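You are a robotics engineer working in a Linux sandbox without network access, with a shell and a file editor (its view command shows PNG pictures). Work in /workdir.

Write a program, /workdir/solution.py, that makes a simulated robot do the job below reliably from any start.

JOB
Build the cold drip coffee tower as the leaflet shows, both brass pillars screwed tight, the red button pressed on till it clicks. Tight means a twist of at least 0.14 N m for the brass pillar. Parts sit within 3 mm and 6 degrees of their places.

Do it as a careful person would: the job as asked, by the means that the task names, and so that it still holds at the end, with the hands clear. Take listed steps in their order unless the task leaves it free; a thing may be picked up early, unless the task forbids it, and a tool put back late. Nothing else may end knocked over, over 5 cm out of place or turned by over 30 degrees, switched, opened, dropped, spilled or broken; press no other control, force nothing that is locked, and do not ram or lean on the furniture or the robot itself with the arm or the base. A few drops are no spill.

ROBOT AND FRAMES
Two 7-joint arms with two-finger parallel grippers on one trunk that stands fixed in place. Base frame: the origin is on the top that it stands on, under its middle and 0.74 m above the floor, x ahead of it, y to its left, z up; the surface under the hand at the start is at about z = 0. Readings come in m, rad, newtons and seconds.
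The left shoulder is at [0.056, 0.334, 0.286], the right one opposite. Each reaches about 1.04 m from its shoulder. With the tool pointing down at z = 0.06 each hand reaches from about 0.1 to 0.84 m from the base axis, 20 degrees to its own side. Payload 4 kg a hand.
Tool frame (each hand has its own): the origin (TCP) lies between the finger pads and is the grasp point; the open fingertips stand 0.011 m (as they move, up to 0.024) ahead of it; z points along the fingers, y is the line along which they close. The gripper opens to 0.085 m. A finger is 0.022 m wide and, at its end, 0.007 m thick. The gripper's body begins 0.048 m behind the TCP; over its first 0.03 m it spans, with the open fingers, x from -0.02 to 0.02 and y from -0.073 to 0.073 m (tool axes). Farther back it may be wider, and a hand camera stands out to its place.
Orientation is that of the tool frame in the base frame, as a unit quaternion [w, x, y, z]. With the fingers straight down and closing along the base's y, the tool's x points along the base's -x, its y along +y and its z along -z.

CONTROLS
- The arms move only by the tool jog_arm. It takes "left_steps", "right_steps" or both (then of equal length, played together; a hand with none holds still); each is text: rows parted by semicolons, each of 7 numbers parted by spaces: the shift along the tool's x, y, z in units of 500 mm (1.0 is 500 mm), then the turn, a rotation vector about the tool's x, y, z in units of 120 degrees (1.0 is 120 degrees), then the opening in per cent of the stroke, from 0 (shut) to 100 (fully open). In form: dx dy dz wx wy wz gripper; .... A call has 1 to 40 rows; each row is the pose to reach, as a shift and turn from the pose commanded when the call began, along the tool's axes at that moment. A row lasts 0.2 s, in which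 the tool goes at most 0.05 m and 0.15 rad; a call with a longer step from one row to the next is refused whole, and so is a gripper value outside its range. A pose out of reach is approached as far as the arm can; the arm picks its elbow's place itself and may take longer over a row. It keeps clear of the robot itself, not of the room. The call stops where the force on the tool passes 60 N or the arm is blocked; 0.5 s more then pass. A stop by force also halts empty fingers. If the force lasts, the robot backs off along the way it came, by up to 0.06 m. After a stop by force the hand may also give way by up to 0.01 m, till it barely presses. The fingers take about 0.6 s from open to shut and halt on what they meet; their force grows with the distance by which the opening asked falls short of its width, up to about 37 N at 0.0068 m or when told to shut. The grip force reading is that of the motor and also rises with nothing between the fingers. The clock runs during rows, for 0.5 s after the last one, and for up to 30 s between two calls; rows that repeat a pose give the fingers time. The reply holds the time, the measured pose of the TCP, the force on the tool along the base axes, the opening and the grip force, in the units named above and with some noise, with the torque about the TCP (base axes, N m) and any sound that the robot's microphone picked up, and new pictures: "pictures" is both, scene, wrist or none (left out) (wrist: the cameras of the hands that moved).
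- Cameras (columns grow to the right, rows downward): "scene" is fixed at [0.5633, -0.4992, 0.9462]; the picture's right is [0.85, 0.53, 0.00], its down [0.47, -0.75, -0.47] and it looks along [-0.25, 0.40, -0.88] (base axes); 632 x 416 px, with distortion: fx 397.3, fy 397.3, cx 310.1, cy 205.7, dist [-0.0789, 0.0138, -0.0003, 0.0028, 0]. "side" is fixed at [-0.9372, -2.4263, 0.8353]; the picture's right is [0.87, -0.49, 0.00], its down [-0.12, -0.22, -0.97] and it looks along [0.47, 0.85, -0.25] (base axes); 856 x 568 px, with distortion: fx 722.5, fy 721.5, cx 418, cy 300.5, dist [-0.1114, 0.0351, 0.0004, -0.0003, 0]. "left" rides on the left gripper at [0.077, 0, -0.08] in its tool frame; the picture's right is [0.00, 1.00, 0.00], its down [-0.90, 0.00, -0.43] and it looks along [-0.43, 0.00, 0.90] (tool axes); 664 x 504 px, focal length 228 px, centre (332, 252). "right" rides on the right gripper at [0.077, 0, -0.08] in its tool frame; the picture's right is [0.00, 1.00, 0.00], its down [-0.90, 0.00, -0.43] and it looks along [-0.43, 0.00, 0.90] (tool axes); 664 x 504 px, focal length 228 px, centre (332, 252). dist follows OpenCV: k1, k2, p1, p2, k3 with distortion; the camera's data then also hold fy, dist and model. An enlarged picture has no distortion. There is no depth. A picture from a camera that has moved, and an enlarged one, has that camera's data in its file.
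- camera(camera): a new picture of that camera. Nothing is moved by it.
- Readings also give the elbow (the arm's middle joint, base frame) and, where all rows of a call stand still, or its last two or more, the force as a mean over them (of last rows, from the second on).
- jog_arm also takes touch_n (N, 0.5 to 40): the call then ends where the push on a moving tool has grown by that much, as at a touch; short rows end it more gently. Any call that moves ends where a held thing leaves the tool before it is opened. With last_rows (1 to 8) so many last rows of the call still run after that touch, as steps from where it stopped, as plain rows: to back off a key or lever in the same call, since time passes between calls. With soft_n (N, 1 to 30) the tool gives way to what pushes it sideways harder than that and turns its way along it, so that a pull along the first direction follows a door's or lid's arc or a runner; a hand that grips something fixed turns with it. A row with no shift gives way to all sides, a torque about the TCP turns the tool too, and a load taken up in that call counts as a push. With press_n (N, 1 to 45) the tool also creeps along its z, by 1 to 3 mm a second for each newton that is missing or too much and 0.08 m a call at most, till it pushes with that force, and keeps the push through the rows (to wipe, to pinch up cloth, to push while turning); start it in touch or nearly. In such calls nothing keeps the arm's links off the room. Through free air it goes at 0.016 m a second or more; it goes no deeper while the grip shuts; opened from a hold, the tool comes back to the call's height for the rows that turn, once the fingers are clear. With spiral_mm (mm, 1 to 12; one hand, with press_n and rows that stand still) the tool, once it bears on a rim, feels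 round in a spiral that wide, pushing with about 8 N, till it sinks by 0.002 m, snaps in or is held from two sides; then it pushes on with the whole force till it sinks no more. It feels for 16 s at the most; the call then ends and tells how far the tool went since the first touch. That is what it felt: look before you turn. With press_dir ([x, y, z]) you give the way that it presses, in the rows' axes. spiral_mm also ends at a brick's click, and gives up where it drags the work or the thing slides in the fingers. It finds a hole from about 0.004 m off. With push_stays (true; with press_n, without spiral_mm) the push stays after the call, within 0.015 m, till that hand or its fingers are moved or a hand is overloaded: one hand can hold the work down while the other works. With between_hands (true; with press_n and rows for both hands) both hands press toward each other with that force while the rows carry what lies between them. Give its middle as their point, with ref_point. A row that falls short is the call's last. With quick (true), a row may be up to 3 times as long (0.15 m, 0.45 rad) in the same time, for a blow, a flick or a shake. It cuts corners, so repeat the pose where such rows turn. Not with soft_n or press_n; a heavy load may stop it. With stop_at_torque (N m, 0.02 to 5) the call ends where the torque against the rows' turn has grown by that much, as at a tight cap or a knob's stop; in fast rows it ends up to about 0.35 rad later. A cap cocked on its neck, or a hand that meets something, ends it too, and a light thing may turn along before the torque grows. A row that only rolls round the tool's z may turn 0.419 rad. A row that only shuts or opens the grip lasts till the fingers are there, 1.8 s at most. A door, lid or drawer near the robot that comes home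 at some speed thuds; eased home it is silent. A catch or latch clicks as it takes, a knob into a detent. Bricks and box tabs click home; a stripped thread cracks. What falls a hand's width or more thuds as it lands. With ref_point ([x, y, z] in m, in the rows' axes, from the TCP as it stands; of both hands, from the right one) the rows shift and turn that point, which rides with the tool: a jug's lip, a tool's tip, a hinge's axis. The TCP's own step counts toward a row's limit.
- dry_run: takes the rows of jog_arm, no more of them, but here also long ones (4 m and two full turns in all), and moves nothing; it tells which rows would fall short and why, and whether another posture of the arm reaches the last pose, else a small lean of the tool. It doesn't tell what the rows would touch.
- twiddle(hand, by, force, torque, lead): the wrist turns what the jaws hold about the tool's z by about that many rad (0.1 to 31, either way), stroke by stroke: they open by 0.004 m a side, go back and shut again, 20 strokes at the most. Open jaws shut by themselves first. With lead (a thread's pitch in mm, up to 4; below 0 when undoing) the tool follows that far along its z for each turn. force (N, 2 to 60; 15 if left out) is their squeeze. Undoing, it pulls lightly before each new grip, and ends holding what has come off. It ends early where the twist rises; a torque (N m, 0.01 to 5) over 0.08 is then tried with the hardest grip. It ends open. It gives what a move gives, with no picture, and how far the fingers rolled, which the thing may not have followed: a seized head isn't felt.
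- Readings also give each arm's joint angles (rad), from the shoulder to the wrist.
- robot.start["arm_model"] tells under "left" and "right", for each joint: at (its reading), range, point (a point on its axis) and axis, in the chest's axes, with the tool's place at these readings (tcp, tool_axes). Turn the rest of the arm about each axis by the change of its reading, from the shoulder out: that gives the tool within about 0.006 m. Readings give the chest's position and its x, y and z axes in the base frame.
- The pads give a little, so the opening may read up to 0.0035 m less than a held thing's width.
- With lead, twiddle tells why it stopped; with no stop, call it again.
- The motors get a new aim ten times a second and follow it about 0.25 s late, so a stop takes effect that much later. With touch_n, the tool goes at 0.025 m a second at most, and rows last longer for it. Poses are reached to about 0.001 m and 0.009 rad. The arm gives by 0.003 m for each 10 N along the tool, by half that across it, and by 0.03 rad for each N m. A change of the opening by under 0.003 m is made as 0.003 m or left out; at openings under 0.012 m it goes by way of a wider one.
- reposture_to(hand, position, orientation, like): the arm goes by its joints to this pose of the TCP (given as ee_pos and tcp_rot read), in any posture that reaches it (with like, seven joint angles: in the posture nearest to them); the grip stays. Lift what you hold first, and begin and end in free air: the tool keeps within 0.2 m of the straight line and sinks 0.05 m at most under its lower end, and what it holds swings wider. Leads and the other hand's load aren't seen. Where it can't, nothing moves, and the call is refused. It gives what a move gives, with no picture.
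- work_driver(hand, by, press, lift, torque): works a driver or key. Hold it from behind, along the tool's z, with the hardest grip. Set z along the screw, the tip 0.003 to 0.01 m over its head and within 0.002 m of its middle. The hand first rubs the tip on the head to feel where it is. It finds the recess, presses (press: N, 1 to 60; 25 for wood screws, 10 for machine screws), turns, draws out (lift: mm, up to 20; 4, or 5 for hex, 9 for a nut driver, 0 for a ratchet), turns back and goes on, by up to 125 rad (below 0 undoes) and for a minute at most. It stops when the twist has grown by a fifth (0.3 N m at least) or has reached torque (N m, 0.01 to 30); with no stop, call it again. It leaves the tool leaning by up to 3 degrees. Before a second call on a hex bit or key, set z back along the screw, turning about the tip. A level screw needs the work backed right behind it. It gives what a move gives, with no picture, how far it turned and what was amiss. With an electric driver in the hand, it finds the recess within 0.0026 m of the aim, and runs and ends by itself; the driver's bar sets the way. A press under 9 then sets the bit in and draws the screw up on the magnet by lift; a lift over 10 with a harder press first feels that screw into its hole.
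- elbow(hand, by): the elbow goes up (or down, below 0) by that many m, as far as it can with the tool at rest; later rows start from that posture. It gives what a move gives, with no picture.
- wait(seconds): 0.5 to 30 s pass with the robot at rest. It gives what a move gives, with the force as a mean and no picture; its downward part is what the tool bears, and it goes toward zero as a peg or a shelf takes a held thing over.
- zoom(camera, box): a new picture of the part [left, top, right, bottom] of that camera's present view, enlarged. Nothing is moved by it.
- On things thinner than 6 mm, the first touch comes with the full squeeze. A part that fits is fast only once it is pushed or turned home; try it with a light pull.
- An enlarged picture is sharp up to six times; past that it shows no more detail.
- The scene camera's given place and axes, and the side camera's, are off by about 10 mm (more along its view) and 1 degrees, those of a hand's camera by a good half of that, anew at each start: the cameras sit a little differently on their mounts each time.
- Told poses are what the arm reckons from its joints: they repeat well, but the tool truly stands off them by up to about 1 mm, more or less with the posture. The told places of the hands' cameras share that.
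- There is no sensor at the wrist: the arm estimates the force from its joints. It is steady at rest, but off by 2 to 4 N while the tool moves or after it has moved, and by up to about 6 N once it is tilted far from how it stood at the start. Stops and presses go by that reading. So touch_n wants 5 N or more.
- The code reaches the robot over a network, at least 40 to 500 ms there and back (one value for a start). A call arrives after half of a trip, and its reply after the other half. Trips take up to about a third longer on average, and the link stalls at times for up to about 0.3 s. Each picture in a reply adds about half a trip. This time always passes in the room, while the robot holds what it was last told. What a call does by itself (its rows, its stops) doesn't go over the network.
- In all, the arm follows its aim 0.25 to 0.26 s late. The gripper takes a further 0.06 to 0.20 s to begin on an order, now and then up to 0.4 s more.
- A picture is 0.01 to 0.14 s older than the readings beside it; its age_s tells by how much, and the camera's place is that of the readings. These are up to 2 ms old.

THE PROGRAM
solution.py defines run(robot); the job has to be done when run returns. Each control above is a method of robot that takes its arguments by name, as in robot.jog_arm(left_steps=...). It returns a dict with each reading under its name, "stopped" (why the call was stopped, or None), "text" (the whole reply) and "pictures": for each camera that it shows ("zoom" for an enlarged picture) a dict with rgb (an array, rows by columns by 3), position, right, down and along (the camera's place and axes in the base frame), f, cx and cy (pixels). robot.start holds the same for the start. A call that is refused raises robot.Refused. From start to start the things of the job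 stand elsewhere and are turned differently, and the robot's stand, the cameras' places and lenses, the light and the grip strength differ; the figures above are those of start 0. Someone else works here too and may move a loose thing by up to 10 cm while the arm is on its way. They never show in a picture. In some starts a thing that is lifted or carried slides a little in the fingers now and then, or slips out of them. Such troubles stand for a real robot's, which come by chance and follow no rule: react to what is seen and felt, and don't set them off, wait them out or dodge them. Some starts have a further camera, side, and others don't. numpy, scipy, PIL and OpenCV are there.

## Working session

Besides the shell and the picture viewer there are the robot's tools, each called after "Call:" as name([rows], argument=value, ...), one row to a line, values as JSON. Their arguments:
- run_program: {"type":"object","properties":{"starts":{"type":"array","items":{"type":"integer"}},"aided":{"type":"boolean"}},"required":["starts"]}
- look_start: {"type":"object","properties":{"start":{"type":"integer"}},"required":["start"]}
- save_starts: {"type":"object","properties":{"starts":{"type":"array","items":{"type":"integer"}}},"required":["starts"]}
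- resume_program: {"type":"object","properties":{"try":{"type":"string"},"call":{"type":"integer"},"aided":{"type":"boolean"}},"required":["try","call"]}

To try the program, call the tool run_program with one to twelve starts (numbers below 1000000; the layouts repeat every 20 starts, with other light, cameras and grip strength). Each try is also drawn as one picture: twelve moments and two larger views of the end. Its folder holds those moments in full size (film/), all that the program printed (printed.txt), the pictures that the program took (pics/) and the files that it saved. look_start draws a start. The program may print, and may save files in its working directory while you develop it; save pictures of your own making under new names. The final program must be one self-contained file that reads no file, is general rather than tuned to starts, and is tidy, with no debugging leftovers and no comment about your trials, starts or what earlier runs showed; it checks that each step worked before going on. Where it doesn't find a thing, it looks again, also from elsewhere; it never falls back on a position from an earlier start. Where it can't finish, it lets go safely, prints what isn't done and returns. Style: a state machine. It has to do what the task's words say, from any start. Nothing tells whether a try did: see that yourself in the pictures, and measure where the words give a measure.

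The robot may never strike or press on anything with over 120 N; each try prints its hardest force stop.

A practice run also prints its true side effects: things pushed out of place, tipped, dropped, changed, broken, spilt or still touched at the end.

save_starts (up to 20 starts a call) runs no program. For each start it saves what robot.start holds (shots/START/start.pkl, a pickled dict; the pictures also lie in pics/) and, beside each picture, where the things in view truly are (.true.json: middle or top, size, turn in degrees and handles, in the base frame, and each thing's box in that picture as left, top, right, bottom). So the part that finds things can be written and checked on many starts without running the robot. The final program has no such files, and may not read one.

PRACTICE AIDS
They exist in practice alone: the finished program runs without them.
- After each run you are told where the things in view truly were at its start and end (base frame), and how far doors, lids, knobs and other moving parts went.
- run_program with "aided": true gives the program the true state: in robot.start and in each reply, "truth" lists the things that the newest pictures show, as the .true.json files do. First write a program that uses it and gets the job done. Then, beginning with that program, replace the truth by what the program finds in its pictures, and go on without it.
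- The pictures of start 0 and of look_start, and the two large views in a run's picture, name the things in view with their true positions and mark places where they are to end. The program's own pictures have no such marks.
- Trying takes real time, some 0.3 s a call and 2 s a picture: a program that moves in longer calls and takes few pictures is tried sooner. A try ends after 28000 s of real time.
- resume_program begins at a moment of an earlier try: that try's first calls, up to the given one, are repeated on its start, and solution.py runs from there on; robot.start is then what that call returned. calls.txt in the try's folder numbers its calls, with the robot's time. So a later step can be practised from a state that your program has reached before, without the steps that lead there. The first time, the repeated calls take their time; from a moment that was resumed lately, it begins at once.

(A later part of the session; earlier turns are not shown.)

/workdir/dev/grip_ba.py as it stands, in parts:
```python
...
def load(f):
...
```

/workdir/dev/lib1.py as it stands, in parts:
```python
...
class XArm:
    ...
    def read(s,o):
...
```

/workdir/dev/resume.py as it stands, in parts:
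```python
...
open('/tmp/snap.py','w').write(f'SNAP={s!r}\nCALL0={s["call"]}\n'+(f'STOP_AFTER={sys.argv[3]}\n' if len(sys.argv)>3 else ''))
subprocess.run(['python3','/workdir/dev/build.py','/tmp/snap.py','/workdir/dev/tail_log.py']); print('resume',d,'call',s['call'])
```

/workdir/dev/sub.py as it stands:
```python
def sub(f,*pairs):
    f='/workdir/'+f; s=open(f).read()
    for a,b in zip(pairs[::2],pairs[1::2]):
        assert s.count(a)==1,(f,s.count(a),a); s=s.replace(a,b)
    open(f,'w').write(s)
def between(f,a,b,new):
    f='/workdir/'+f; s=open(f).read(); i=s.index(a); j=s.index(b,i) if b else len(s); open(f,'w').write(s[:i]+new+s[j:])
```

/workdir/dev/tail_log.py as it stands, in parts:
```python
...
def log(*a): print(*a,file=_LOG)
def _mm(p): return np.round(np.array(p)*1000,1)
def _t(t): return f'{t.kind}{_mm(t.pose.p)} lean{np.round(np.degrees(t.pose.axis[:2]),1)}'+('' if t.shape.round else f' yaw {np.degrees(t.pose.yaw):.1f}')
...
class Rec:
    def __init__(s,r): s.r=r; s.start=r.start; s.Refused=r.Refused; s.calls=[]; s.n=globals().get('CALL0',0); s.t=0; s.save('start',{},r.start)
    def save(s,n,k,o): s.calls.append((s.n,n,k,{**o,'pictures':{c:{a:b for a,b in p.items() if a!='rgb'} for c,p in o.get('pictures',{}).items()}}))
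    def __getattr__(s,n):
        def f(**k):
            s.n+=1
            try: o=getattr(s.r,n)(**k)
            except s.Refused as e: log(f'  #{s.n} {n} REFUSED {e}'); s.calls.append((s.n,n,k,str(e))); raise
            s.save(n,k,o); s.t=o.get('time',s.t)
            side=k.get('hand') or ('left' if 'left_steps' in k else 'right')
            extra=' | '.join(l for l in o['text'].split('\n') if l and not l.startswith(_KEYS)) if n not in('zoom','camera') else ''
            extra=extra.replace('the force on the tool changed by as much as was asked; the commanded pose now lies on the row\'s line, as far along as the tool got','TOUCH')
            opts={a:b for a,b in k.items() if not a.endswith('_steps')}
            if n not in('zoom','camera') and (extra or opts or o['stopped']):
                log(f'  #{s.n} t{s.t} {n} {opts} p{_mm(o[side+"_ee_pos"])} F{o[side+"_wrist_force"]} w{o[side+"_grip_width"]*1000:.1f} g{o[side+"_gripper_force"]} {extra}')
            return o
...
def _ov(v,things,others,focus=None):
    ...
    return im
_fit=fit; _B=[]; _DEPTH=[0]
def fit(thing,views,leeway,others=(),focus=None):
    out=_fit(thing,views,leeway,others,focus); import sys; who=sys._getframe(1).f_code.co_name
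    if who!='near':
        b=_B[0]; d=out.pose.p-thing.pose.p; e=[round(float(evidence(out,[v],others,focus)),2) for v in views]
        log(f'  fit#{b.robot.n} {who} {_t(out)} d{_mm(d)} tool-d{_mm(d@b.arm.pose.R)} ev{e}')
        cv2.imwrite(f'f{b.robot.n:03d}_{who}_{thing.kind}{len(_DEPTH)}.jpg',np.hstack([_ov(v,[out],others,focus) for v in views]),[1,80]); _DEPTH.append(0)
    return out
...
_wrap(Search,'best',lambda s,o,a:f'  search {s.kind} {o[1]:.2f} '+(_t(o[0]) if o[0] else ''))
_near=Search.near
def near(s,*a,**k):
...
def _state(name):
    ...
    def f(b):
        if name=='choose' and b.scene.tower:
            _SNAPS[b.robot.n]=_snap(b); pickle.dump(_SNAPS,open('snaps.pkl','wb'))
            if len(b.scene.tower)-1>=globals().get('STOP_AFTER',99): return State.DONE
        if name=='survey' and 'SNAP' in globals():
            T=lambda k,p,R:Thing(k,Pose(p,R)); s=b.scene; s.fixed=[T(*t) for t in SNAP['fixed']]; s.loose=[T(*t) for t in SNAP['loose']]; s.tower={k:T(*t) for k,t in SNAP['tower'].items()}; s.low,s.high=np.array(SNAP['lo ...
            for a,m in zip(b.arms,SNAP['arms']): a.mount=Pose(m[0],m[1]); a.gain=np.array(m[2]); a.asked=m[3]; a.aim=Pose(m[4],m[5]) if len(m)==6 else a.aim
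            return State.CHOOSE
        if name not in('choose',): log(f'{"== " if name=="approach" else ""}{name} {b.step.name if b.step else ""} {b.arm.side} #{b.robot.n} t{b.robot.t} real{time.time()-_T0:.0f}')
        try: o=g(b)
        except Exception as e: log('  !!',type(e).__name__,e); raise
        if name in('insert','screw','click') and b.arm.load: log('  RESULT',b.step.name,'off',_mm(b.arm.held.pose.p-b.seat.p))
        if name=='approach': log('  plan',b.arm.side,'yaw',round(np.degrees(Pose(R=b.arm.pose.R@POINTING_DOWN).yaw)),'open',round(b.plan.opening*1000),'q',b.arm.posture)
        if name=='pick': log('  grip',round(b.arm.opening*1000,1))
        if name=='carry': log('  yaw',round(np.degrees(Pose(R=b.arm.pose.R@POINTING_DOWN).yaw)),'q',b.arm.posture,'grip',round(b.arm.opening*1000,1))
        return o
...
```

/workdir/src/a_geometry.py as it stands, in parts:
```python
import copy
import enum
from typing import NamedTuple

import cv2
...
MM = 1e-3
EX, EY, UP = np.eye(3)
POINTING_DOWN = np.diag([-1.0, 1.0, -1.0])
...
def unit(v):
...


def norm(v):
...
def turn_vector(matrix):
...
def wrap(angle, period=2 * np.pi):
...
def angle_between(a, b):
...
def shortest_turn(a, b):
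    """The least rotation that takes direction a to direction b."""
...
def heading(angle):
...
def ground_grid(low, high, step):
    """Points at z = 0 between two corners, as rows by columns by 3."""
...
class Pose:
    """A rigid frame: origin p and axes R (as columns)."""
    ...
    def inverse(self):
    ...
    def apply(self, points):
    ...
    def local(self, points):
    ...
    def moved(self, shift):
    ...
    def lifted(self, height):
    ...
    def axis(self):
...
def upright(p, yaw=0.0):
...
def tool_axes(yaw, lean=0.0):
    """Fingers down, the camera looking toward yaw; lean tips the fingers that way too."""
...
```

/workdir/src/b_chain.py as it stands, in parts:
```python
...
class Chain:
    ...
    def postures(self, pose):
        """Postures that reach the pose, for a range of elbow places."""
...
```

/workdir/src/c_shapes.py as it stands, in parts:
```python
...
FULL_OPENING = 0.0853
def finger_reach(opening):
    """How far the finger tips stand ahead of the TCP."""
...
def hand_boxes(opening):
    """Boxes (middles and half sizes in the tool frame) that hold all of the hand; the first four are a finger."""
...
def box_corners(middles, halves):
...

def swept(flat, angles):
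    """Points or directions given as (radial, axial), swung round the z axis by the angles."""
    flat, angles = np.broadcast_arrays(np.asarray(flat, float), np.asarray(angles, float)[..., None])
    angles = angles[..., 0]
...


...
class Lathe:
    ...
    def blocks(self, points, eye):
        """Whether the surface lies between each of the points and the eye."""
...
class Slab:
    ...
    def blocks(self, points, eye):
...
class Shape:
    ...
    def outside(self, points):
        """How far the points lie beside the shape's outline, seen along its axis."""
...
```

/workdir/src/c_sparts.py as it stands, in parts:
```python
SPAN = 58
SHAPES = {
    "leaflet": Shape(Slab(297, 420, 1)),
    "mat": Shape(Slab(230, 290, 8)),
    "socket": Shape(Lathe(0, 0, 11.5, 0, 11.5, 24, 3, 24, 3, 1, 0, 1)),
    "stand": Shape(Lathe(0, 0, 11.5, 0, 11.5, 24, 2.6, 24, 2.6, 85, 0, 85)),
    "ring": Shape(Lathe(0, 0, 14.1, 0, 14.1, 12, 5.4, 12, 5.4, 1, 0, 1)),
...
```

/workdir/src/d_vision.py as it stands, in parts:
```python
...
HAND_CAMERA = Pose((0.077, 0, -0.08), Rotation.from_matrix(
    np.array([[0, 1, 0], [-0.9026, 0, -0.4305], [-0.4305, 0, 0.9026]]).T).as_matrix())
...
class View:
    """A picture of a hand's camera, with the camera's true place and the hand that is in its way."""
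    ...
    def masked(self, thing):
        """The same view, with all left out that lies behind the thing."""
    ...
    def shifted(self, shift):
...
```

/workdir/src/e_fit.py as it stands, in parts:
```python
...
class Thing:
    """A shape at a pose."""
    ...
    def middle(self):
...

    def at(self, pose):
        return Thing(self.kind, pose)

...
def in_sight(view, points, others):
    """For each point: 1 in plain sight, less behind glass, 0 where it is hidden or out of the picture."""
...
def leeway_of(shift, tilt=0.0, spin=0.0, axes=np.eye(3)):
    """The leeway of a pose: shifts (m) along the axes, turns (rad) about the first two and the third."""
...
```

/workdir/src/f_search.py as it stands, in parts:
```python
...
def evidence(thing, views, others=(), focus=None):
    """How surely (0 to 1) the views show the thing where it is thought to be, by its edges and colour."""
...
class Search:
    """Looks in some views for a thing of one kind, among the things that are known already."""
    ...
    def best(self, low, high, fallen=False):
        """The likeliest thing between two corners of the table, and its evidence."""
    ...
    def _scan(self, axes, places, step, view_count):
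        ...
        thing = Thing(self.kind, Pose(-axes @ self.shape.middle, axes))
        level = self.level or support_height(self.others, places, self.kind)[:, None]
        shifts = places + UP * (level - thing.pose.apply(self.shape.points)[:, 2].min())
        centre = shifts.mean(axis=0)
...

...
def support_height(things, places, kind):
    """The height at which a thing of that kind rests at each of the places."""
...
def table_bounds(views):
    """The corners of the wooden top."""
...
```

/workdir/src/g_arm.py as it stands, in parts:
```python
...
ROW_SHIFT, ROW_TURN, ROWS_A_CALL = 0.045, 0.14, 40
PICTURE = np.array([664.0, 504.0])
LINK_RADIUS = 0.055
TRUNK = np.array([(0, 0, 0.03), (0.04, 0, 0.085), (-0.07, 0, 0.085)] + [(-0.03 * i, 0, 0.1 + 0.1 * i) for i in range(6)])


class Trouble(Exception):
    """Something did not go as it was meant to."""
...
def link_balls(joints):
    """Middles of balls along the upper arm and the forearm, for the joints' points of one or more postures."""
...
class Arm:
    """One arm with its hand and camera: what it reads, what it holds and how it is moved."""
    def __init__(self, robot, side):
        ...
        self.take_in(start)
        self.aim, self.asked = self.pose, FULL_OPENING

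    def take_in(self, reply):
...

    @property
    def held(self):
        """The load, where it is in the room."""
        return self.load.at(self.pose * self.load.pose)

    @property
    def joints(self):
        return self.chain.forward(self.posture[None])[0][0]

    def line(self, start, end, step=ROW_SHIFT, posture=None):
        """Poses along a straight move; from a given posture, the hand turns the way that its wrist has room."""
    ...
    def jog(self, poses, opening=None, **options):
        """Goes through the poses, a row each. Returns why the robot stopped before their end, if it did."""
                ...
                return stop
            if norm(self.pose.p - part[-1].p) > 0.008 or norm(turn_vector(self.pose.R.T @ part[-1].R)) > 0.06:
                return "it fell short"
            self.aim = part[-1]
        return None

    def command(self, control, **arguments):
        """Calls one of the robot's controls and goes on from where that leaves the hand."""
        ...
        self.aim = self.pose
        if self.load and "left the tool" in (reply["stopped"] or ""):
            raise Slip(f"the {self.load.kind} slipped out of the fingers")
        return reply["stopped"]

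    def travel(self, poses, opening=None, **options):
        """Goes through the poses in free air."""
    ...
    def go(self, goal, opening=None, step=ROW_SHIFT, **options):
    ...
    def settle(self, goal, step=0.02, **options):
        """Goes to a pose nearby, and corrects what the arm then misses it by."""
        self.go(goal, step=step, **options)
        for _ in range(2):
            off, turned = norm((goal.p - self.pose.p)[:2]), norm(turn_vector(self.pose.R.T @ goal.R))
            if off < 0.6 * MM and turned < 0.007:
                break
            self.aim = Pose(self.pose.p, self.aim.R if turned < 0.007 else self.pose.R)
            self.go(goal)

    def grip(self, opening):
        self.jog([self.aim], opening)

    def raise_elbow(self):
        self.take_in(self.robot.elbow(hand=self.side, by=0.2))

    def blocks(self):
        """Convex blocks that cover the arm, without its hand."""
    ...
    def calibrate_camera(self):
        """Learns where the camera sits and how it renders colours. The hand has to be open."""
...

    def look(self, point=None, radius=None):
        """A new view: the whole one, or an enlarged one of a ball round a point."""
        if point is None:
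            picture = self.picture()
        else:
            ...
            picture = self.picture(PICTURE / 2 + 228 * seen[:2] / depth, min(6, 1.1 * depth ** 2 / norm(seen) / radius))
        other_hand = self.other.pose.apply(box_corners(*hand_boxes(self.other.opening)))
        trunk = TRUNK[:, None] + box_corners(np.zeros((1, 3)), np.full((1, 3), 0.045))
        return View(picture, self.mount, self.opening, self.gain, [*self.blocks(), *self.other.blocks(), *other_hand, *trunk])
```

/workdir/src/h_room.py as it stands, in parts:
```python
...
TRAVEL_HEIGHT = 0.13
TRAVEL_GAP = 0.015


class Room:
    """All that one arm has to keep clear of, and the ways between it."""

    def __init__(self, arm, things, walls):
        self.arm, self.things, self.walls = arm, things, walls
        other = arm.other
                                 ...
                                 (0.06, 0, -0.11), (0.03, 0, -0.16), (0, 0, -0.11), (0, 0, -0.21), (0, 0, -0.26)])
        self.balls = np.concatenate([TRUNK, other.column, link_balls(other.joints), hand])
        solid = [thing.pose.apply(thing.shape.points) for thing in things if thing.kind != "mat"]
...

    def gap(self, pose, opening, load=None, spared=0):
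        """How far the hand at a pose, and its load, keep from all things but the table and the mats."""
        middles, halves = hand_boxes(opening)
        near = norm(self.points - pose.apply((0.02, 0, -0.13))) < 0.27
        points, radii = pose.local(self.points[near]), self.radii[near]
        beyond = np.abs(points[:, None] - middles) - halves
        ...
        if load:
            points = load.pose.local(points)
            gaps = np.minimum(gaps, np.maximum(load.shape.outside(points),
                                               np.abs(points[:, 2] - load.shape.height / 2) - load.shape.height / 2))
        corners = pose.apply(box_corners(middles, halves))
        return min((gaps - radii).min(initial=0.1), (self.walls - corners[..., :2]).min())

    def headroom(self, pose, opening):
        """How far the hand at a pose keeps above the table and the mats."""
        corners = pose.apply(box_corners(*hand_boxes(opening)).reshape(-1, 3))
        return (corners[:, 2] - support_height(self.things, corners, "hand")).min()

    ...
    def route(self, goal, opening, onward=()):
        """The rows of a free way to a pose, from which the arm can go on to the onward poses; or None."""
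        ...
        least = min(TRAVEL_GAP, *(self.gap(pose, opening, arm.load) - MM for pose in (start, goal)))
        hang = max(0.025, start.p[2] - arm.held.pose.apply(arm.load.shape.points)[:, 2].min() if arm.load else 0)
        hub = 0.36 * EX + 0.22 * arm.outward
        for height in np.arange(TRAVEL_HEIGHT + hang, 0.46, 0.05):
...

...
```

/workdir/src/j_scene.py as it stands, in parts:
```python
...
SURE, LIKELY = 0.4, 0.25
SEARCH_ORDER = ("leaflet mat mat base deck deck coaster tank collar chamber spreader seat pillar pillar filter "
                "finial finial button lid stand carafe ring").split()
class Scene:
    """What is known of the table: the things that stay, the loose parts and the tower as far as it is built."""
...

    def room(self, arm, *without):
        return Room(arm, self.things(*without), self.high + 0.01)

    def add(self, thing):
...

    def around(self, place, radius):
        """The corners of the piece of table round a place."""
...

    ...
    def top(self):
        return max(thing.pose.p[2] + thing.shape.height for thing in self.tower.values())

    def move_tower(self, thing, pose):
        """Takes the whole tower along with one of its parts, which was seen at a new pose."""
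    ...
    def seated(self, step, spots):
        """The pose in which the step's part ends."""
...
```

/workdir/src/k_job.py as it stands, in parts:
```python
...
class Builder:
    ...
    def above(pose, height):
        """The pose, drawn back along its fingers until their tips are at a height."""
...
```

```bash
cd /workdir && cat dev/sub.py && cp -r src /tmp/src_bak1 && python3 - <<'E'
exec(open('dev/sub.py').read())
sub('src/g_arm.py','''            if norm(self.pose.p - part[-1].p) > 0.008 or norm(turn_vector(self.pose.R.T @ part[-1].R)) > 0.06:
                return "it fell short"
            self.aim = part[-1]
        return None
''','''            off, turned = self.pose.p - part[-1].p, turn_vector(self.pose.R @ part[-1].R.T)
            if norm(off) > 0.008 or norm(turned) > 0.06:
                return "it fell short"
            trust = min(0.3 + 2 * norm(part[-1].p - start.p), 0.7)
            self.aim = part[-1].turned(trust * turned).moved(trust * off)
        return None
''','''        if self.load and "left the tool" in (reply["stopped"] or ""):
''','''        if self.load and ("left the tool" in (reply["stopped"] or "") or self.opening < self.asked + 0.8 * MM):
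''','''        """Goes to a pose nearby, and corrects what the arm then misses it by."""
        self.go(goal, step=step, **options)
        for _ in range(2):
            off, turned = norm((goal.p - self.pose.p)[:2]), norm(turn_vector(self.pose.R.T @ goal.R))
            if off < 0.6 * MM and turned < 0.007:
                break
            self.aim = Pose(self.pose.p, self.aim.R if turned < 0.007 else self.pose.R)
            self.go(goal)
''','''        """Goes to a pose nearby, and again while the arm misses it by more than its usual play."""
        for _ in range(4):
            self.go(goal, step=step, **options)
            if norm((goal.p - self.pose.p)[:2]) < 0.8 * MM and norm(turn_vector(self.pose.R.T @ goal.R)) < 0.009:
                break
''','''    def grip(self, opening):
''','''    def lower(self, height, step=0.002, touch=TOUCH):
        """Goes straight down until the TCP is at a height. Tells whether the hand met something before."""
        return bool(self.jog(self.line(self.aim, self.aim.lifted(height - self.aim.p[2]), step), touch_n=touch))

    def grip(self, opening):
''','''LINK_RADIUS = 0.055
''','''LINK_RADIUS = 0.055
TOUCH = 7.0
''')
sub('src/h_room.py','''TRAVEL_GAP = 0.015
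''','''TRAVEL_GAP = 0.015
SLIDE = 0.025
''','''    def gap(self, pose, opening, load=None, spared=0):
        """How far the hand at a pose, and its load, keep from all things but the table and the mats."""
        middles, halves = hand_boxes(opening)
        near = norm(self.points - pose.apply((0.02, 0, -0.13))) < 0.27
''','''    def gap(self, pose, opening, load=None, floor=-1.0):
        """How far the hand at a pose keeps from all above the floor, but for the table and the mats.

        A load counts too, with the room that it would take if it slid down in the fingers.
        """
        middles, halves = hand_boxes(opening)
        near = (norm(self.points - pose.apply((0.02, 0, -0.13))) < 0.27) & (self.points[:, 2] + self.radii > floor)
''','''            points = load.pose.local(points)
            gaps = np.minimum(gaps, np.maximum(load.shape.outside(points),
                                               np.abs(points[:, 2] - load.shape.height / 2) - load.shape.height / 2))
''','''            for slide in (0, SLIDE):
                points = (pose * load.pose).lifted(-slide).local(self.points[near]) - load.shape.middle
                gaps = np.minimum(gaps, np.maximum(load.shape.outside(points), np.abs(points[:, 2]) - load.shape.middle[2]))
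''','''        corners = pose.apply(box_corners(*hand_boxes(opening)).reshape(-1, 3))
        return (corners[:, 2]''','''        corners = hand_corners(pose, opening)
        return (corners[:, 2]''','''        corners = pose.apply(box_corners(middles, halves))
        return min((gaps - radii).min(initial=0.1), (self.walls - corners[..., :2]).min())
''','''        return min((gaps - radii).min(initial=0.1), (self.walls - hand_corners(pose, opening)[:, :2]).min())
''','''        hang = max(0.025, start.p[2] - arm.held.pose.apply(arm.load.shape.points)[:, 2].min() if arm.load else 0)
''','''        hang = max(0.025, start.p[2] - arm.held.bottom if arm.load else 0)
''')
sub('src/c_shapes.py','''def swept(flat, angles):''','''def hand_corners(pose, opening):
    return pose.apply(box_corners(*hand_boxes(opening)).reshape(-1, 3))


def swept(flat, angles):''')
sub('src/e_fit.py','''    def at(self, pose):
''','''    @property
    def bottom(self):
        return self.pose.apply(self.shape.points)[:, 2].min()

    @property
    def top(self):
        return self.pose.apply(self.shape.points)[:, 2].max()

    def at(self, pose):
''')
sub('src/f_search.py','UP * (level - thing.pose.apply(self.shape.points)[:, 2].min())','UP * (level - thing.bottom)')
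sub('src/j_scene.py','''        return max(thing.pose.p[2] + thing.shape.height for thing in self.tower.values())
''','''        return max(thing.top for thing in self.tower.values())
''')
E
cat > src/i_steps.py <<'E'


# ------------------------------------------------------------ leaflet's steps

class Grip(NamedTuple):
    """How a part is taken, in mm: the finger tips' height on it, its width there, and how much less is asked."""
    tips: float
    width: float
    squeeze: float = 8


GRIPS = {
    "coaster": Grip(3.5, 58), "carafe": Grip(16, 56), "collar": Grip(6, 46, 5), "deck": Grip(-2, 60),
    "pillar": Grip(30, 18), "chamber": Grip(22, 42), "filter": Grip(35, 12), "spreader": Grip(6, 46),
    "finial": Grip(3, 18), "seat": Grip(28, 19.6), "rod": Grip(40, 5.2), "tank": Grip(18, 58),
    "lid": Grip(12, 19.6), "button": Grip(4, 16),
}


class Mate(NamedTuple):
    """The spot that takes a part: on what an earlier step built, where on that (mm) and how far round it to look."""
    step: str
    x: float
    z: float
    radius: float

    @property
    def focus(self):
        return np.array([self.x, 0, self.z]) * MM, self.radius * MM


class Step(NamedTuple):
    """A part and its mates. In mm: how far below them it ends, over how much of that way it is guided,
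    and how far short of its place it stands after a light push. A gate is a mate that it passes on its way."""
    name: str
    kind: str
    mates: tuple
    depth: float
    guided: float
    short: float = 0
    gate: Mate = None


STUDS = Mate("base", -SPAN, 121, 24), Mate("base", SPAN, 121, 24)
PINS = Mate("first pillar", 0, 87, 24), Mate("second pillar", 0, 87, 24)
CHAMBER_RIM = Mate("chamber", 0, 52, 26)
ROD_TIP = Mate("rod", 0, 85, 14)
STEPS = (
    Step("coaster", "coaster", (Mate("base", 0, 20.3, 38),), 2.3, 2.3),
    Step("carafe", "carafe", (Mate("coaster", 0, 9, 32),), 2.8, 2.8),
    Step("collar", "collar", (Mate("carafe", 0, 56, 26),), 6, 6),
    Step("lower deck", "deck", STUDS, 21, 21),
    Step("first pillar", "pillar", STUDS[:1], 13, 13, 4.5),
    Step("second pillar", "pillar", STUDS[1:], 13, 13, 4.5),
    Step("chamber", "chamber", (Mate("lower deck", 0, 8, 45),), 14, 14),
    Step("filter", "filter", (CHAMBER_RIM,), 48, 48),
    Step("spreader", "spreader", (CHAMBER_RIM,), 6, 6),
    Step("upper deck", "deck", PINS, 20.2, 20.2),
    Step("first finial", "finial", PINS[:1], 12.2, 12.2),
    Step("second finial", "finial", PINS[1:], 12.2, 12.2),
    Step("seat", "seat", (Mate("upper deck", 0, 8, 45),), 22.2, 22.2),
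    Step("rod", "rod", (Mate("seat", 0, 40, 18),), 27, 27),
    Step("tank", "tank", (Mate("seat", 0, 40, 32),), 13.8, 13.8),
    Step("lid", "lid", (Mate("tank", 0, 46, 33),), 7, 7, gate=ROD_TIP),
    Step("button", "button", (ROD_TIP,), 10, 10, 3),
)
LID_BORE = 6.5 * MM
E
cat > src/k_plans.py <<'E'


# --------------------------------------------------------- choosing the grips

LEANS = (0,), (-17, 17), (-34, 34), (-50,)
LET_GO = 0.012


class Plan(NamedTuple):
    """How a part is to be taken: the hand's pose in the part's frame, and its opening on the way there."""
    hold: Pose
    opening: float


def hold_on(kind, spin, lean):
    """The tool's pose in the frame of a part that it grips, spun about the part's axis and leaning from it."""
    grip, axes = GRIPS[kind], tool_axes(spin, lean)
    tips = np.array([np.clip(lean / 0.5, -1, 1) * 7 * MM, 0, finger_reach(grip.width * MM)])
    return Pose(UP * (grip.tips + 4.5 * abs(np.sin(lean))) * MM - axes @ tips, axes)


def spins_of(kind):
    return np.radians(np.arange(0, 360, 10 if SHAPES[kind].round else 180))


def drawn_back(pose, height):
    """The pose, drawn back along its fingers until their tips are at a height."""
    return pose.moved(pose.axis * max(0, height + 0.025 - pose.p[2]) / pose.axis[2])


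def turning(arm, goal):
    """What it costs the arm to turn its hand to a pose: the turn itself, and nearness to the wrist's limit."""
    reach = goal.p - arm.chain.hand * goal.axis - arm.chain.shoulder
    yaw = Pose(R=shortest_turn(goal.axis, -UP) @ goal.R @ POINTING_DOWN).yaw
    wrist = wrap(yaw - np.arctan2(reach[1], reach[0]) - np.pi) * -arm.outward[1]
    return 0.4 * abs(wrist - arm.posture[6]) + 3 * max(0, abs(wrist) - 2.1)


def best_first(costed, count=24):
    return [each for _, each in sorted(costed, key=lambda pair: pair[0])[:count]]


def grips(room, part, leans):
    """The ways to take the part that leave the hand room, the best first."""
    arm, width, plans = room.arm, GRIPS[part.kind].width * MM, []
    for lean, spin in itertools.product(np.radians(leans), spins_of(part.kind)):
        hold = hold_on(part.kind, spin, lean)
        grasp = part.pose * hold
        if room.headroom(grasp, width) < MM or not len(arm.chain.postures(grasp)):
            continue
        for slack in (0.024, 0.012):
            opening = min(width + slack, FULL_OPENING)
            gap = min(room.gap(grasp, width), *(room.gap(grasp.moved(-back * grasp.axis), opening)
                                                for back in (0, 0.02, 0.045, 0.08)))
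            if gap > 0.002:
                plans.append((turning(arm, grasp) + (0.024 - slack) * 150 - 300 * min(gap, 0.015), Plan(hold, opening)))
    return best_first(plans)


def placings(room, place, floor=0.0):
    """The poses of the hand, with its load at a place, that leave it room, the best first.

    The hand goes no lower than the floor.
    """
    arm, found = room.arm, []
    for spin in spins_of(arm.load.kind):
        hand = place.turned(UP * spin) * arm.load.pose.inverse()
        tips = hand_corners(hand, arm.opening)[:, 2].min()
        low, tips = hand.lifted(max(0, floor - tips)), max(tips, floor)
        if room.headroom(low, arm.opening) < MM or not len(arm.chain.postures(low)):
            continue
        gap = min(room.gap(low.lifted(up), opening, floor=tips + 2 * MM)
                  for up in (0, 0.015, 0.03, 0.06) for opening in (arm.opening, arm.opening + LET_GO))
        if gap > 0.002:
            found.append((turning(arm, hand) - 400 * min(gap, 0.012), hand))
    return best_first(found)


def free_places(scene, arm, part):
    """Places on the bare table, well within the arm's reach, where the part can be put for a while."""
    places = ground_grid(np.maximum(scene.low + 0.06, 0.12), scene.high - 0.06, 0.02).reshape(-1, 3)
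    places = np.concatenate([places, places[::-1] * [1, -1, 1]])
    return places
E
python3 - <<'E'
exec(open('/workdir/dev/sub.py').read())
import re
s=open('/workdir/src/k_plans.py').read()
s=s[:s.index('def free_places')]+'''def free_places(scene, arm, part):
    """Level places, well within the arm's reach and far from other things, where a part can be put for a while."""
    places = ground_grid((0.14, scene.low[1] + 0.1), scene.high - 0.08, 0.02).reshape(-1, 3)
    things = scene.things(part)
    solid = np.concatenate([thing.pose.apply(thing.shape.points)[:, :2] for thing in things if thing.kind != "mat"])
    room = cKDTree(solid).query(places[:, :2])[0] - part.shape.size
    for mat in (thing for thing in things if thing.kind == "mat"):
        room[np.abs(mat.shape.outside(mat.pose.local(places))) < part.shape.size + 0.01] = 0
    reach = norm((places - arm.chain.shoulder)[:, :2])
    places[:, 2] = support_height(things, places, "part")
    cost = norm(places - part.middle) - 8 * np.minimum(room, 0.08)
    return best_first(zip(cost[(room > 0.03) & (np.abs(reach - 0.42) < 0.12)],
                          places[(room > 0.03) & (np.abs(reach - 0.42) < 0.12)]), 8)
'''
open('/workdir/src/k_plans.py','w').write(s)
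sub('/workdir/src/a_geometry.py','import enum\n','import enum\nimport itertools\n')
E
git init -q 2>/dev/null; rm -rf .git; rm src/k_job.py
cat > src/l_lookout.py <<'E'


# ------------------------------------------------------------------- looking

SURVEY_POSES = {"right": ((0.40, -0.08, -20), (0.47, -0.33, -45), (0.27, -0.42, -110), (0.20, -0.13, -70)),
                "left": ((0.38, 0.14, 15), (0.47, 0.33, 45), (0.19, 0.18, 70))}
MOVED_AT_MOST = 0.13


def camera_at(place, yaw, lean):
    """The pose of the tool that has its camera at a place."""
    axes = tool_axes(yaw, lean)
    return Pose(place - axes @ HAND_CAMERA.p, axes)


class Lookout:
    """Takes the pictures, and keeps the scene true to them."""

    def __init__(self, arms, scene):
        self.arms, self.scene = arms, scene

    # ................................................... placing the cameras

    def bring(self, arm, goal, gap=TRAVEL_GAP):
        """Brings an empty hand to a pose, if there is a free way."""
        if norm(goal.p - arm.aim.p) < 0.04 and norm(goal.R - arm.aim.R).sum() < 0.3:
            return True
        room = self.scene.room(arm)
        rows = room.gap(goal, FULL_OPENING) > gap and room.route(goal, FULL_OPENING)
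        if rows:
            arm.travel(rows, FULL_OPENING)
        return bool(rows)

    def park(self, arm):
        """Puts an idle hand high up on its own side."""
        return any(self.bring(arm, camera_at(np.array([x, 0, 0.42]) + y * arm.outward, arm.outward[1] * 0.8, 0))
                   for x, y in ((0.45, 0.36), (0.36, 0.42), (0.4, 0.26)))

    def watch(self, arm, spot):
        """Puts an idle hand aside, where its camera sees a spot of the tower."""
        posts = self.scene.tower["base"].pose.yaw
        bearings = arm.outward[1] * np.radians([90, 75, 105, 60])
        return any(self.bring(arm, camera_at(spot * [1, 1, 0] + 0.33 * heading(bearing) + UP * max(0.23, spot[2] + 0.1),
                                             bearing + np.pi, np.radians(22)), 0.025)
                   for bearing in sorted(bearings, key=lambda bearing: abs(np.sin(bearing - posts)) < 0.35))

    def overview(self):
        """Views of the whole table from above."""
        views = []
        for arm in self.arms:
            if len(self.scene.things()):
                self.park(arm.other)
            for x, y, yaw in SURVEY_POSES[arm.side]:
                place = np.array([x, y, 0.4])
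                if self.bring(arm, camera_at(place, np.radians(yaw), np.radians(-8)), 0):
                    if not arm.elbow_up:
                        arm.raise_elbow()
                    views += [arm.look(), arm.look(place * [1, 1, 0], 0.2)]
        return views

    def look_closer(self, thing):
        """An enlarged view of a thing from above, by a free hand."""
        arms = sorted(self.arms, key=lambda arm: norm(arm.chain.shoulder - thing.middle))
        for arm in (arm for arm in arms if not arm.load):
            seen, yaw = (arm.pose * HAND_CAMERA).local(thing.middle), Pose(R=arm.pose.R @ POINTING_DOWN).yaw
            in_view = seen[2] < 0.3 and abs(seen[0]) < 0.6 * seen[2] and -0.9 * seen[2] < seen[1] < 0.1 * seen[2]
            if in_view or any(self.bring(arm, camera_at(thing.middle * [1, 1, 0] + UP * 0.28 - 0.05 * heading(way), way, 0))
                              for way in yaw + np.radians([0, 45, -45, 90, -90, 135, -135, 180])):
                return [arm.look(thing.middle, thing.shape.size + 0.015)]
        return []

    # ............................................................ loose parts

    def survey(self):
        """Finds all that stands on the table."""
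        scene, views = self.scene, self.overview()
        scene.low, scene.high = table_bounds(views)
        for kind in SEARCH_ORDER:
            thing = self.seek(kind, views, scene.low, scene.high, scene.things())
            if thing:
                scene.add(thing)

    def seek(self, kind, views, low, high, others, fallen=False):
        """Finds a thing between two corners of the table; where the views leave doubt, it looks closer."""
        for _ in range(3):
            thing, sure = Search(kind, views, others).best(low, high, fallen)
            if sure >= SURE:
                return thing
            if sure < 0.15 or kind in ("leaflet", "mat"):
                return None
            closer = self.look_closer(thing)
            thing, sure = Search(kind, closer, others).near(thing, fallen) if closer else (thing, sure)
            if sure >= 0.32:
                return thing
            others = [*others, thing]
        return None

    def recheck(self, arm, part):
        """Looks whether a part and its neighbours are in their places. Tells whether one of them has moved."""
        scene, whole, changed = self.scene, arm.look(), False
        closer = [arm.look(part.middle, part.shape.size + 0.015)]
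        seen, sure = Search(part.kind, closer, scene.things(part)).near(part, part.pose.tilt > 0.6)
        missing = [part] if sure < LIKELY else []
        if not missing:
            changed = norm(seen.middle - part.middle) > 0.008 or angle_between(seen.pose.axis, part.pose.axis) > 0.1
            scene.relocate(part, seen.pose)
        missing += [thing for thing in scene.loose if thing is not part and norm(thing.middle - part.middle) < 0.22
                    and is_gone(thing, whole, scene.things(thing))]
        for thing in missing:
            seen = self.seek(thing.kind, [whole], *scene.around(thing.middle, MOVED_AT_MOST), scene.things(thing))
            if seen:
                changed |= thing is part or norm(seen.middle - thing.middle) > 0.008
                scene.relocate(thing, seen.pose)
            elif thing is part:
                scene.loose.remove(part)
                raise Trouble("it is no longer where it was")
        return changed

    def find_anew(self, kind, last_seen=None):
        """Looks for a lost part: round where it was last, then all over the table."""
        scene = self.scene
        if last_seen is not None:
            probe = Thing("deck", upright(last_seen * [1, 1, 0]))
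            self.look_closer(probe)
            views = [arm.look() for arm in self.arms] + [arm.look(probe.middle, 0.12) for arm in self.arms]
            thing = self.seek(kind, views, *scene.around(last_seen, 0.16), scene.things(), True)
            if thing:
                return thing
        return self.seek(kind, self.overview(), scene.low, scene.high, scene.things(), True)

    # .............................................................. the tower

    def track_tower(self, arm):
        """Brings the tower's known place up to date. Tells whether it has moved much."""
        scene, platform = self.scene, self.scene.platform
        others = scene.things(platform)
        views = [arm.look(platform.middle, 0.1)]
        seen = fit(platform, views, leeway_of([0.003, 0.003, 0.001], 0, 0.04), others)
        if evidence(seen, views, others) > 0.15:
            scene.move_tower(platform, seen.pose)
            return False
        search = Search(platform.kind, [arm.look()], [*scene.fixed, *scene.loose], platform.pose.p[2])
        seen, sure = search.best(*scene.around(platform.middle, MOVED_AT_MOST))
        if sure < LIKELY:
            raise Trouble("the tower is not to be seen")
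        scene.move_tower(platform, seen.pose.turned(UP * np.pi * round(wrap(seen.pose.yaw - platform.pose.yaw) / np.pi)))
        return True

    def measure_mate(self, arm, mate):
        """Where the mate's spot is, from close by."""
        thing = self.scene.tower[mate.step]
        point, radius = mate.focus
        views, spread = [arm.look(thing.pose.apply(point), radius + 0.005)], 0.003 if thing.kind == "rod" else 0.001
        seen = fit(thing, views, leeway_of([spread, spread, 0.0007]), self.scene.things(thing), mate.focus)
        return seen.pose.apply(point)

    def side_view(self, arm, thing):
        """The other hand's view of a thing over the tower, shifted to agree with this hand's measure of the tower."""
        platform = self.scene.platform
        view = arm.other.look((thing.middle + platform.middle) / 2, norm(thing.middle - platform.middle) / 2 + 0.06)
        seen = fit(platform, [view.masked(thing)], leeway_of(0.002), self.scene.things(platform))
        return view.shifted(platform.pose.p - seen.pose.p)

    def measure_load(self, arm, from_side=False):
        """Measures how the part sits in the fingers, where it may have slid. Returns by how far it has."""
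        held, others, found = arm.held, self.scene.things(), []
        views = [arm.look(held.middle - 0.008 * UP, held.shape.size + 0.016, load=False)]
        views += [self.side_view(arm, held)] if from_side else []
        spin = 0.005 * (not held.shape.round)
        for slide, tilt in ((0, 0.04), (0.007, 0.1), (0.018, 0.1)):
            leeway = leeway_of([0.001 + slide / 10, 0.0005, 0.003], [0.008, tilt], spin, arm.pose.R)
            seen = fit(held.at(held.pose.lifted(-slide)), views, leeway, others)
            found.append((-evidence(seen, views, others) - 0.03 * (not slide), seen))
        seen = best_first(found)[0]
        arm.load = held.at(arm.pose.inverse() * seen.pose)
        return norm(seen.pose.p - held.pose.p)

    def inspect(self, arm, part):
        """The part as both hands see it near its place on the tower, and how surely."""
        views, others = [arm.look(part.middle, part.shape.size + 0.008), self.side_view(arm, part)], self.scene.things()
        seen = fit(part, views, leeway_of([0.0015, 0.0015, 0.003], 0.04, 0.02 * (not part.shape.round)), others)
        return seen, evidence(seen, views, others)


def is_gone(thing, view, others):
    """Whether the view shows the thing's place plainly, without the thing."""
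    skin = thing.pose.apply(thing.shape.skin(thing.pose.local(view.camera.p)))
    if len(skin) == 0 or in_sight(view, skin, others).mean() < 0.8:
        return False
    return evidence(fit(thing, [view], leeway_of([0.002, 0.002, 0.001]), others), [view], others) < 0.15
E
cat > src/m_job.py <<'E'


# ------------------------------------------------------------ state machine

TRIES_A_STEP = 8
TIGHT = 0.2


class State(enum.Enum):
    (SURVEY, CHOOSE, SEARCH, APPROACH, LOCATE, PICK, CARRY, SET_DOWN, ALIGN, INSERT, SCREW, CLICK, RELEASE, VERIFY,
     RECOVER, FINISH, DONE) = range(17)


class Builder:
    """Builds the tower. Each state is the method of its name, which returns the next state."""

    def __init__(self, robot):
        self.robot, self.scene = robot, Scene()
        self.arms = right, left = Arm(robot, "right"), Arm(robot, "left")
        right.other, left.other = left, right
        self.lookout = Lookout(self.arms, self.scene)
        self.arm, self.step, self.tries = right, None, 0
        self.part = self.plan = self.seat = self.placing = self.gate = self.last_seen = None

    def run(self):
        state = State.SURVEY
        while state is not State.DONE:
            try:
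                state = getattr(self, state.name.lower())()
            except (Trouble, self.robot.Refused) as trouble:
                print(f"{self.step.name if self.step else 'start'}, {state.name.lower()}: {trouble}")
                self.tries += 1
                state = (State.DONE if state is State.FINISH else
                         State.RECOVER if self.tries < TRIES_A_STEP and self.step else State.FINISH)

    # ........................................................ getting the part

    def survey(self):
        """Looks over the whole table."""
        for arm in self.arms:
            arm.calibrate_camera()
            arm.go(arm.aim.lifted(max(0, 0.34 - arm.aim.p[2])))
        self.lookout.survey()
        if not self.scene.tower:
            raise Trouble("the base is not to be seen")
        return State.CHOOSE

    def choose(self):
        """Takes up the leaflet's next step."""
        step = next((step for step in STEPS if step.name not in self.scene.tower), None)
        if step is None:
            return State.FINISH
        if step is not self.step:
            self.step, self.tries, self.last_seen = step, 0, None
        parts = [thing for thing in self.scene.loose if thing.kind == step.kind]
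        if not parts:
            return State.SEARCH
        self.part = min(parts, key=lambda part: norm(part.middle - self.scene.tower["base"].middle))
        return State.APPROACH

    def search(self):
        """Looks for the part, whose place is not known."""
        thing = self.lookout.find_anew(self.step.kind, self.last_seen)
        self.last_seen = None
        if not thing:
            self.tries += 2
            raise Trouble("it is nowhere to be seen")
        self.scene.add(thing)
        return State.CHOOSE

    def approach(self):
        """Chooses the arm and the grip, and brings the hand over the part."""
        part, spot = self.part, np.mean(self.scene.spots(self.step), axis=0)
        arms = self.arms[::-1] if part.middle[1] > self.scene.tower["base"].pose.p[1] else self.arms
        if part.pose.tilt > 0.6:
            raise Trouble("it has fallen over")
        for leans, arm, parked in itertools.product(LEANS, arms, (False, True)):
            if not grips(self.scene.room(arm, part, alone=True), part, leans):
                continue
            self.lookout.park(arm.other) if parked else self.lookout.watch(arm.other, spot)
            room = self.scene.room(arm)
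            for plan in grips(self.scene.room(arm, part), part, leans):
                grasp = part.pose * plan.hold
                rows = room.route(drawn_back(grasp, TRAVEL_HEIGHT), plan.opening, [grasp])
                if rows:
                    self.arm, self.plan = arm, plan
                    arm.travel(rows, plan.opening)
                    return State.LOCATE
        raise Trouble("neither hand can get at it")

    def locate(self):
        """Looks from close by where the part and its neighbours are now."""
        self.last_seen = self.part.middle
        return State.APPROACH if self.lookout.recheck(self.arm, self.part) else State.PICK

    def pick(self):
        """Closes the fingers on the part and lifts it."""
        arm, part, grip = self.arm, self.part, GRIPS[self.part.kind]
        arm.go(drawn_back(part.pose * self.plan.hold, part.top + 0.012))
        views, others = [arm.look(part.middle, part.shape.size + 0.005)], self.scene.things(part)
        seen = fit(part, views, leeway_of([0.002, 0.002, 0.0007], 0.02 * (part.pose.tilt > 0.01),
                                          0.02 * (not part.shape.round)), others)
        if evidence(seen, views, others) < LIKELY:
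            raise Trouble("it is not under the hand")
        part.pose = seen.pose
        grasp = part.pose * self.plan.hold
        arm.settle(drawn_back(grasp, part.top + 0.008))
        arm.go(grasp, step=0.005, touch_n=12)
        arm.grip((grip.width - grip.squeeze) * MM)
        if not -4.5 < arm.opening / MM - grip.width < 2:
            raise Trouble(f"the fingers closed to {arm.opening / MM:.0f} mm, not on it")
        held = arm.pose.inverse() * part.pose
        self.scene.loose.remove(part)
        arm.load = part.at(held.moved(-EY * held.apply(UP * grip.tips * MM)[1]))
        arm.go(arm.aim.lifted(0.04), step=0.015)
        return State.CARRY

    # ..................................................... putting it in place

    def carry(self):
        """Brings the part over the tower, a little aside so that the camera sees where it is to go."""
        arm, scene, spots = self.arm, self.scene, self.scene.spots(self.step)
        self.lookout.measure_load(arm)
        self.lookout.watch(arm.other, np.mean(spots, axis=0))
        self.seat, room = scene.seated(self.step, spots), scene.room(arm)
        for hand in placings(room, self.seat, self.lowest_tips()):
            over = hand.lifted(scene.top + 0.01 + SLIDE - self.seat.p[2])
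            ahead, beside = unit(np.cross(over.R[:, 1], UP)), over.R[:, 1]
            for aside in (0.06 * ahead,) if self.part.shape.round else (0.06 * beside, -0.06 * beside):
                peek = over.moved(aside + 0.03 * ahead * (not self.part.shape.round))
                rows = room.gap(peek, arm.opening, arm.load) > 0.008 and room.route(peek, arm.opening, [over, hand])
                if rows:
                    self.placing = hand * arm.load.pose
                    arm.travel(rows)
                    return State.ALIGN
        return State.SET_DOWN

    def set_down(self):
        """Stands the part on a free place of the table, to take it anew from above."""
        arm, room = self.arm, self.scene.room(self.arm)
        for place in free_places(self.scene, arm, arm.held):
            for hand in placings(room, upright(place)):
                rows = room.route(hand.lifted(0.01 + SLIDE), arm.opening, [hand])
                if rows:
                    self.placing = hand * arm.load.pose
                    arm.travel(rows)
                    self.lookout.measure_load(arm)
                    hand = self.placing * arm.load.pose.inverse()
                    arm.go(hand.lifted(arm.aim.p[2] - hand.p[2]))
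                    arm.lower(hand.p[2] - 0.003)
                    self.scene.add(self.part.at(self.placing))
                    self.let_go(TRAVEL_HEIGHT)
                    self.tries += 1
                    return State.CHOOSE
        raise Trouble("the hand finds no way to put it down")

    def align(self):
        """Measures the mates, brings the part just over them and measures how it sits in the fingers."""
        arm, step, lookout = self.arm, self.step, self.lookout
        lookout.measure_load(arm)
        if lookout.track_tower(arm):
            return State.CARRY
        self.seat = self.scene.seated(step, [lookout.measure_mate(arm, mate) for mate in step.mates])
        self.gate = self.seat.lifted(step.guided * MM)
        if step.gate:
            self.gate = Pose(lookout.measure_mate(arm, step.gate) - UP * LID_BORE, self.seat.R)
        hover = self.hand_for(self.gate).lifted(0.008)
        arm.settle(hover.lifted(max(0, arm.aim.p[2] - hover.p[2])), ROW_SHIFT)
        if arm.lower(hover.p[2], 0.005):
            raise Trouble("it met something above its place")
        lookout.measure_load(arm, from_side=True)
        return State.INSERT

    def insert(self):
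        """Lowers the part into its place until it bears, and feels for the way in where it bears too soon."""
        arm, step = self.arm, self.step
        arm.settle(self.hand_for(self.gate).lifted(0.003))
        if step.gate:
            self.feed(self.hand_for(self.gate).p[2] - 0.008, 0)
            arm.settle(self.hand_for(self.seat).lifted((step.guided + 3) * MM), 0.003)
        end = self.hand_for(self.seat).lifted(step.short * MM)
        lacking = self.lowest_tips() - hand_corners(end, arm.opening)[:, 2].min()
        self.feed(end.p[2] + max(lacking, 0), 0.004 * (lacking < 0))
        return {"pillar": State.SCREW, "button": State.CLICK}.get(step.kind, State.RELEASE)

    def screw(self):
        """Turns the pillar down its stud until it is tight."""
        arm = self.arm
        arm.load = None
        for _ in range(4):
            arm.command(self.robot.twiddle, hand=arm.side, by=31, force=20, torque=TIGHT, lead=1.5)
            if "twist" in arm.told:
                break
        arm.asked = arm.opening
        return State.RELEASE

    def click(self):
        """Presses the button onto the rod."""
        self.arm.jog([self.arm.aim] * 15, press_n=32)
        return State.RELEASE

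    def release(self):
        """Opens the fingers and draws the hand up and away."""
        self.let_go(max(self.scene.top, self.part.at(self.seat).top) + 0.02)
        return State.VERIFY

    def verify(self):
        """Sees whether the part sits where it should."""
        part = self.part.at(self.seat)
        self.arm.grip(FULL_OPENING)
        seen, sure = self.lookout.inspect(self.arm, part)
        if part.kind == "rod":
            part = seen
        elif part.kind not in ("pillar", "finial"):
            part = part.at(Pose([*seen.pose.p[:2], part.pose.p[2]], part.pose.R))
        self.scene.tower[self.step.name] = part
        return State.CHOOSE

    # ....................................................... mishaps, the end

    def recover(self):
        """Draws the hand back, with the part if it still has it."""
        arm = self.arm
        if arm.load and arm.opening > arm.asked + 0.8 * MM:
            arm.go(arm.aim.lifted(0.04), step=0.01)
            return State.CARRY
        if arm.load:
            self.last_seen, arm.load = arm.held.middle, None
        arm.grip(max(arm.opening, GRIPS[self.step.kind].width * MM + LET_GO))
        arm.go(drawn_back(arm.aim, TRAVEL_HEIGHT))
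        return State.CHOOSE

    def finish(self):
        """Clears the hands and tells what is left undone."""
        left = [step.name for step in STEPS if step.name not in self.scene.tower]
        print("Not done: " + ", ".join(left) if left else "The tower is built.")
        for arm in self.arms:
            if not arm.load:
                self.lookout.park(arm)
        return State.DONE

    # ................................................................ helpers

    def hand_for(self, place):
        """The pose of the hand that has its load at a place, turned about its axis as was planned."""
        spin = wrap(self.placing.yaw - place.yaw)
        if not self.part.shape.round:
            spin = np.pi * round(spin / np.pi)
        return place.turned(UP * spin) * self.arm.load.pose.inverse()

    def lowest_tips(self):
        """How low the finger tips may go: they don't fit into the chamber with the filter."""
        return self.scene.tower["chamber"].top + 1.5 * MM if self.step.kind == "filter" else 0.0

    def feed(self, height, beyond):
        """Lowers the hand to a height, or up to so much farther until its load bears."""
        arm = self.arm
        for _ in range(2):
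            if not arm.lower(height - beyond) or arm.pose.p[2] < height + 1.5 * MM:
                return
            arm.jog([arm.aim] * 3, press_n=10, spiral_mm=3)
            if arm.pose.p[2] < height + 1.5 * MM:
                return
        raise Trouble(f"it stays {(arm.pose.p[2] - height) / MM:.0f} mm above its place")

    def let_go(self, height):
        """Opens the fingers a little and draws them back until their tips are at a height."""
        arm = self.arm
        arm.load = None
        arm.grip(GRIPS[self.step.kind].width * MM + LET_GO)
        arm.go(arm.aim.lifted(max(0, height - hand_corners(arm.aim, arm.opening)[:, 2].min())), step=0.02)


def run(robot):
    Builder(robot).run()
E
python3 - <<'E'
exec(open('/workdir/dev/sub.py').read())
sub('/workdir/src/g_arm.py','''    def look(self, point=None, radius=None):
        """A new view: the whole one, or an enlarged one of a ball round a point."""
''','''    def look(self, point=None, radius=None, load=True):
        """A new view: the whole one, or an enlarged one of a ball round a point. With load, that counts as in the way."""
''','''        other_hand = self.other.pose.apply(box_corners(*hand_boxes(self.other.opening)))
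        trunk = TRUNK[:, None] + box_corners(np.zeros((1, 3)), np.full((1, 3), 0.045))
        return View(picture, self.mount, self.opening, self.gain, [*self.blocks(), *self.other.blocks(), *other_hand, *trunk])
''','''        other_hand = self.other.pose.apply(box_corners(*hand_boxes(self.other.opening)))
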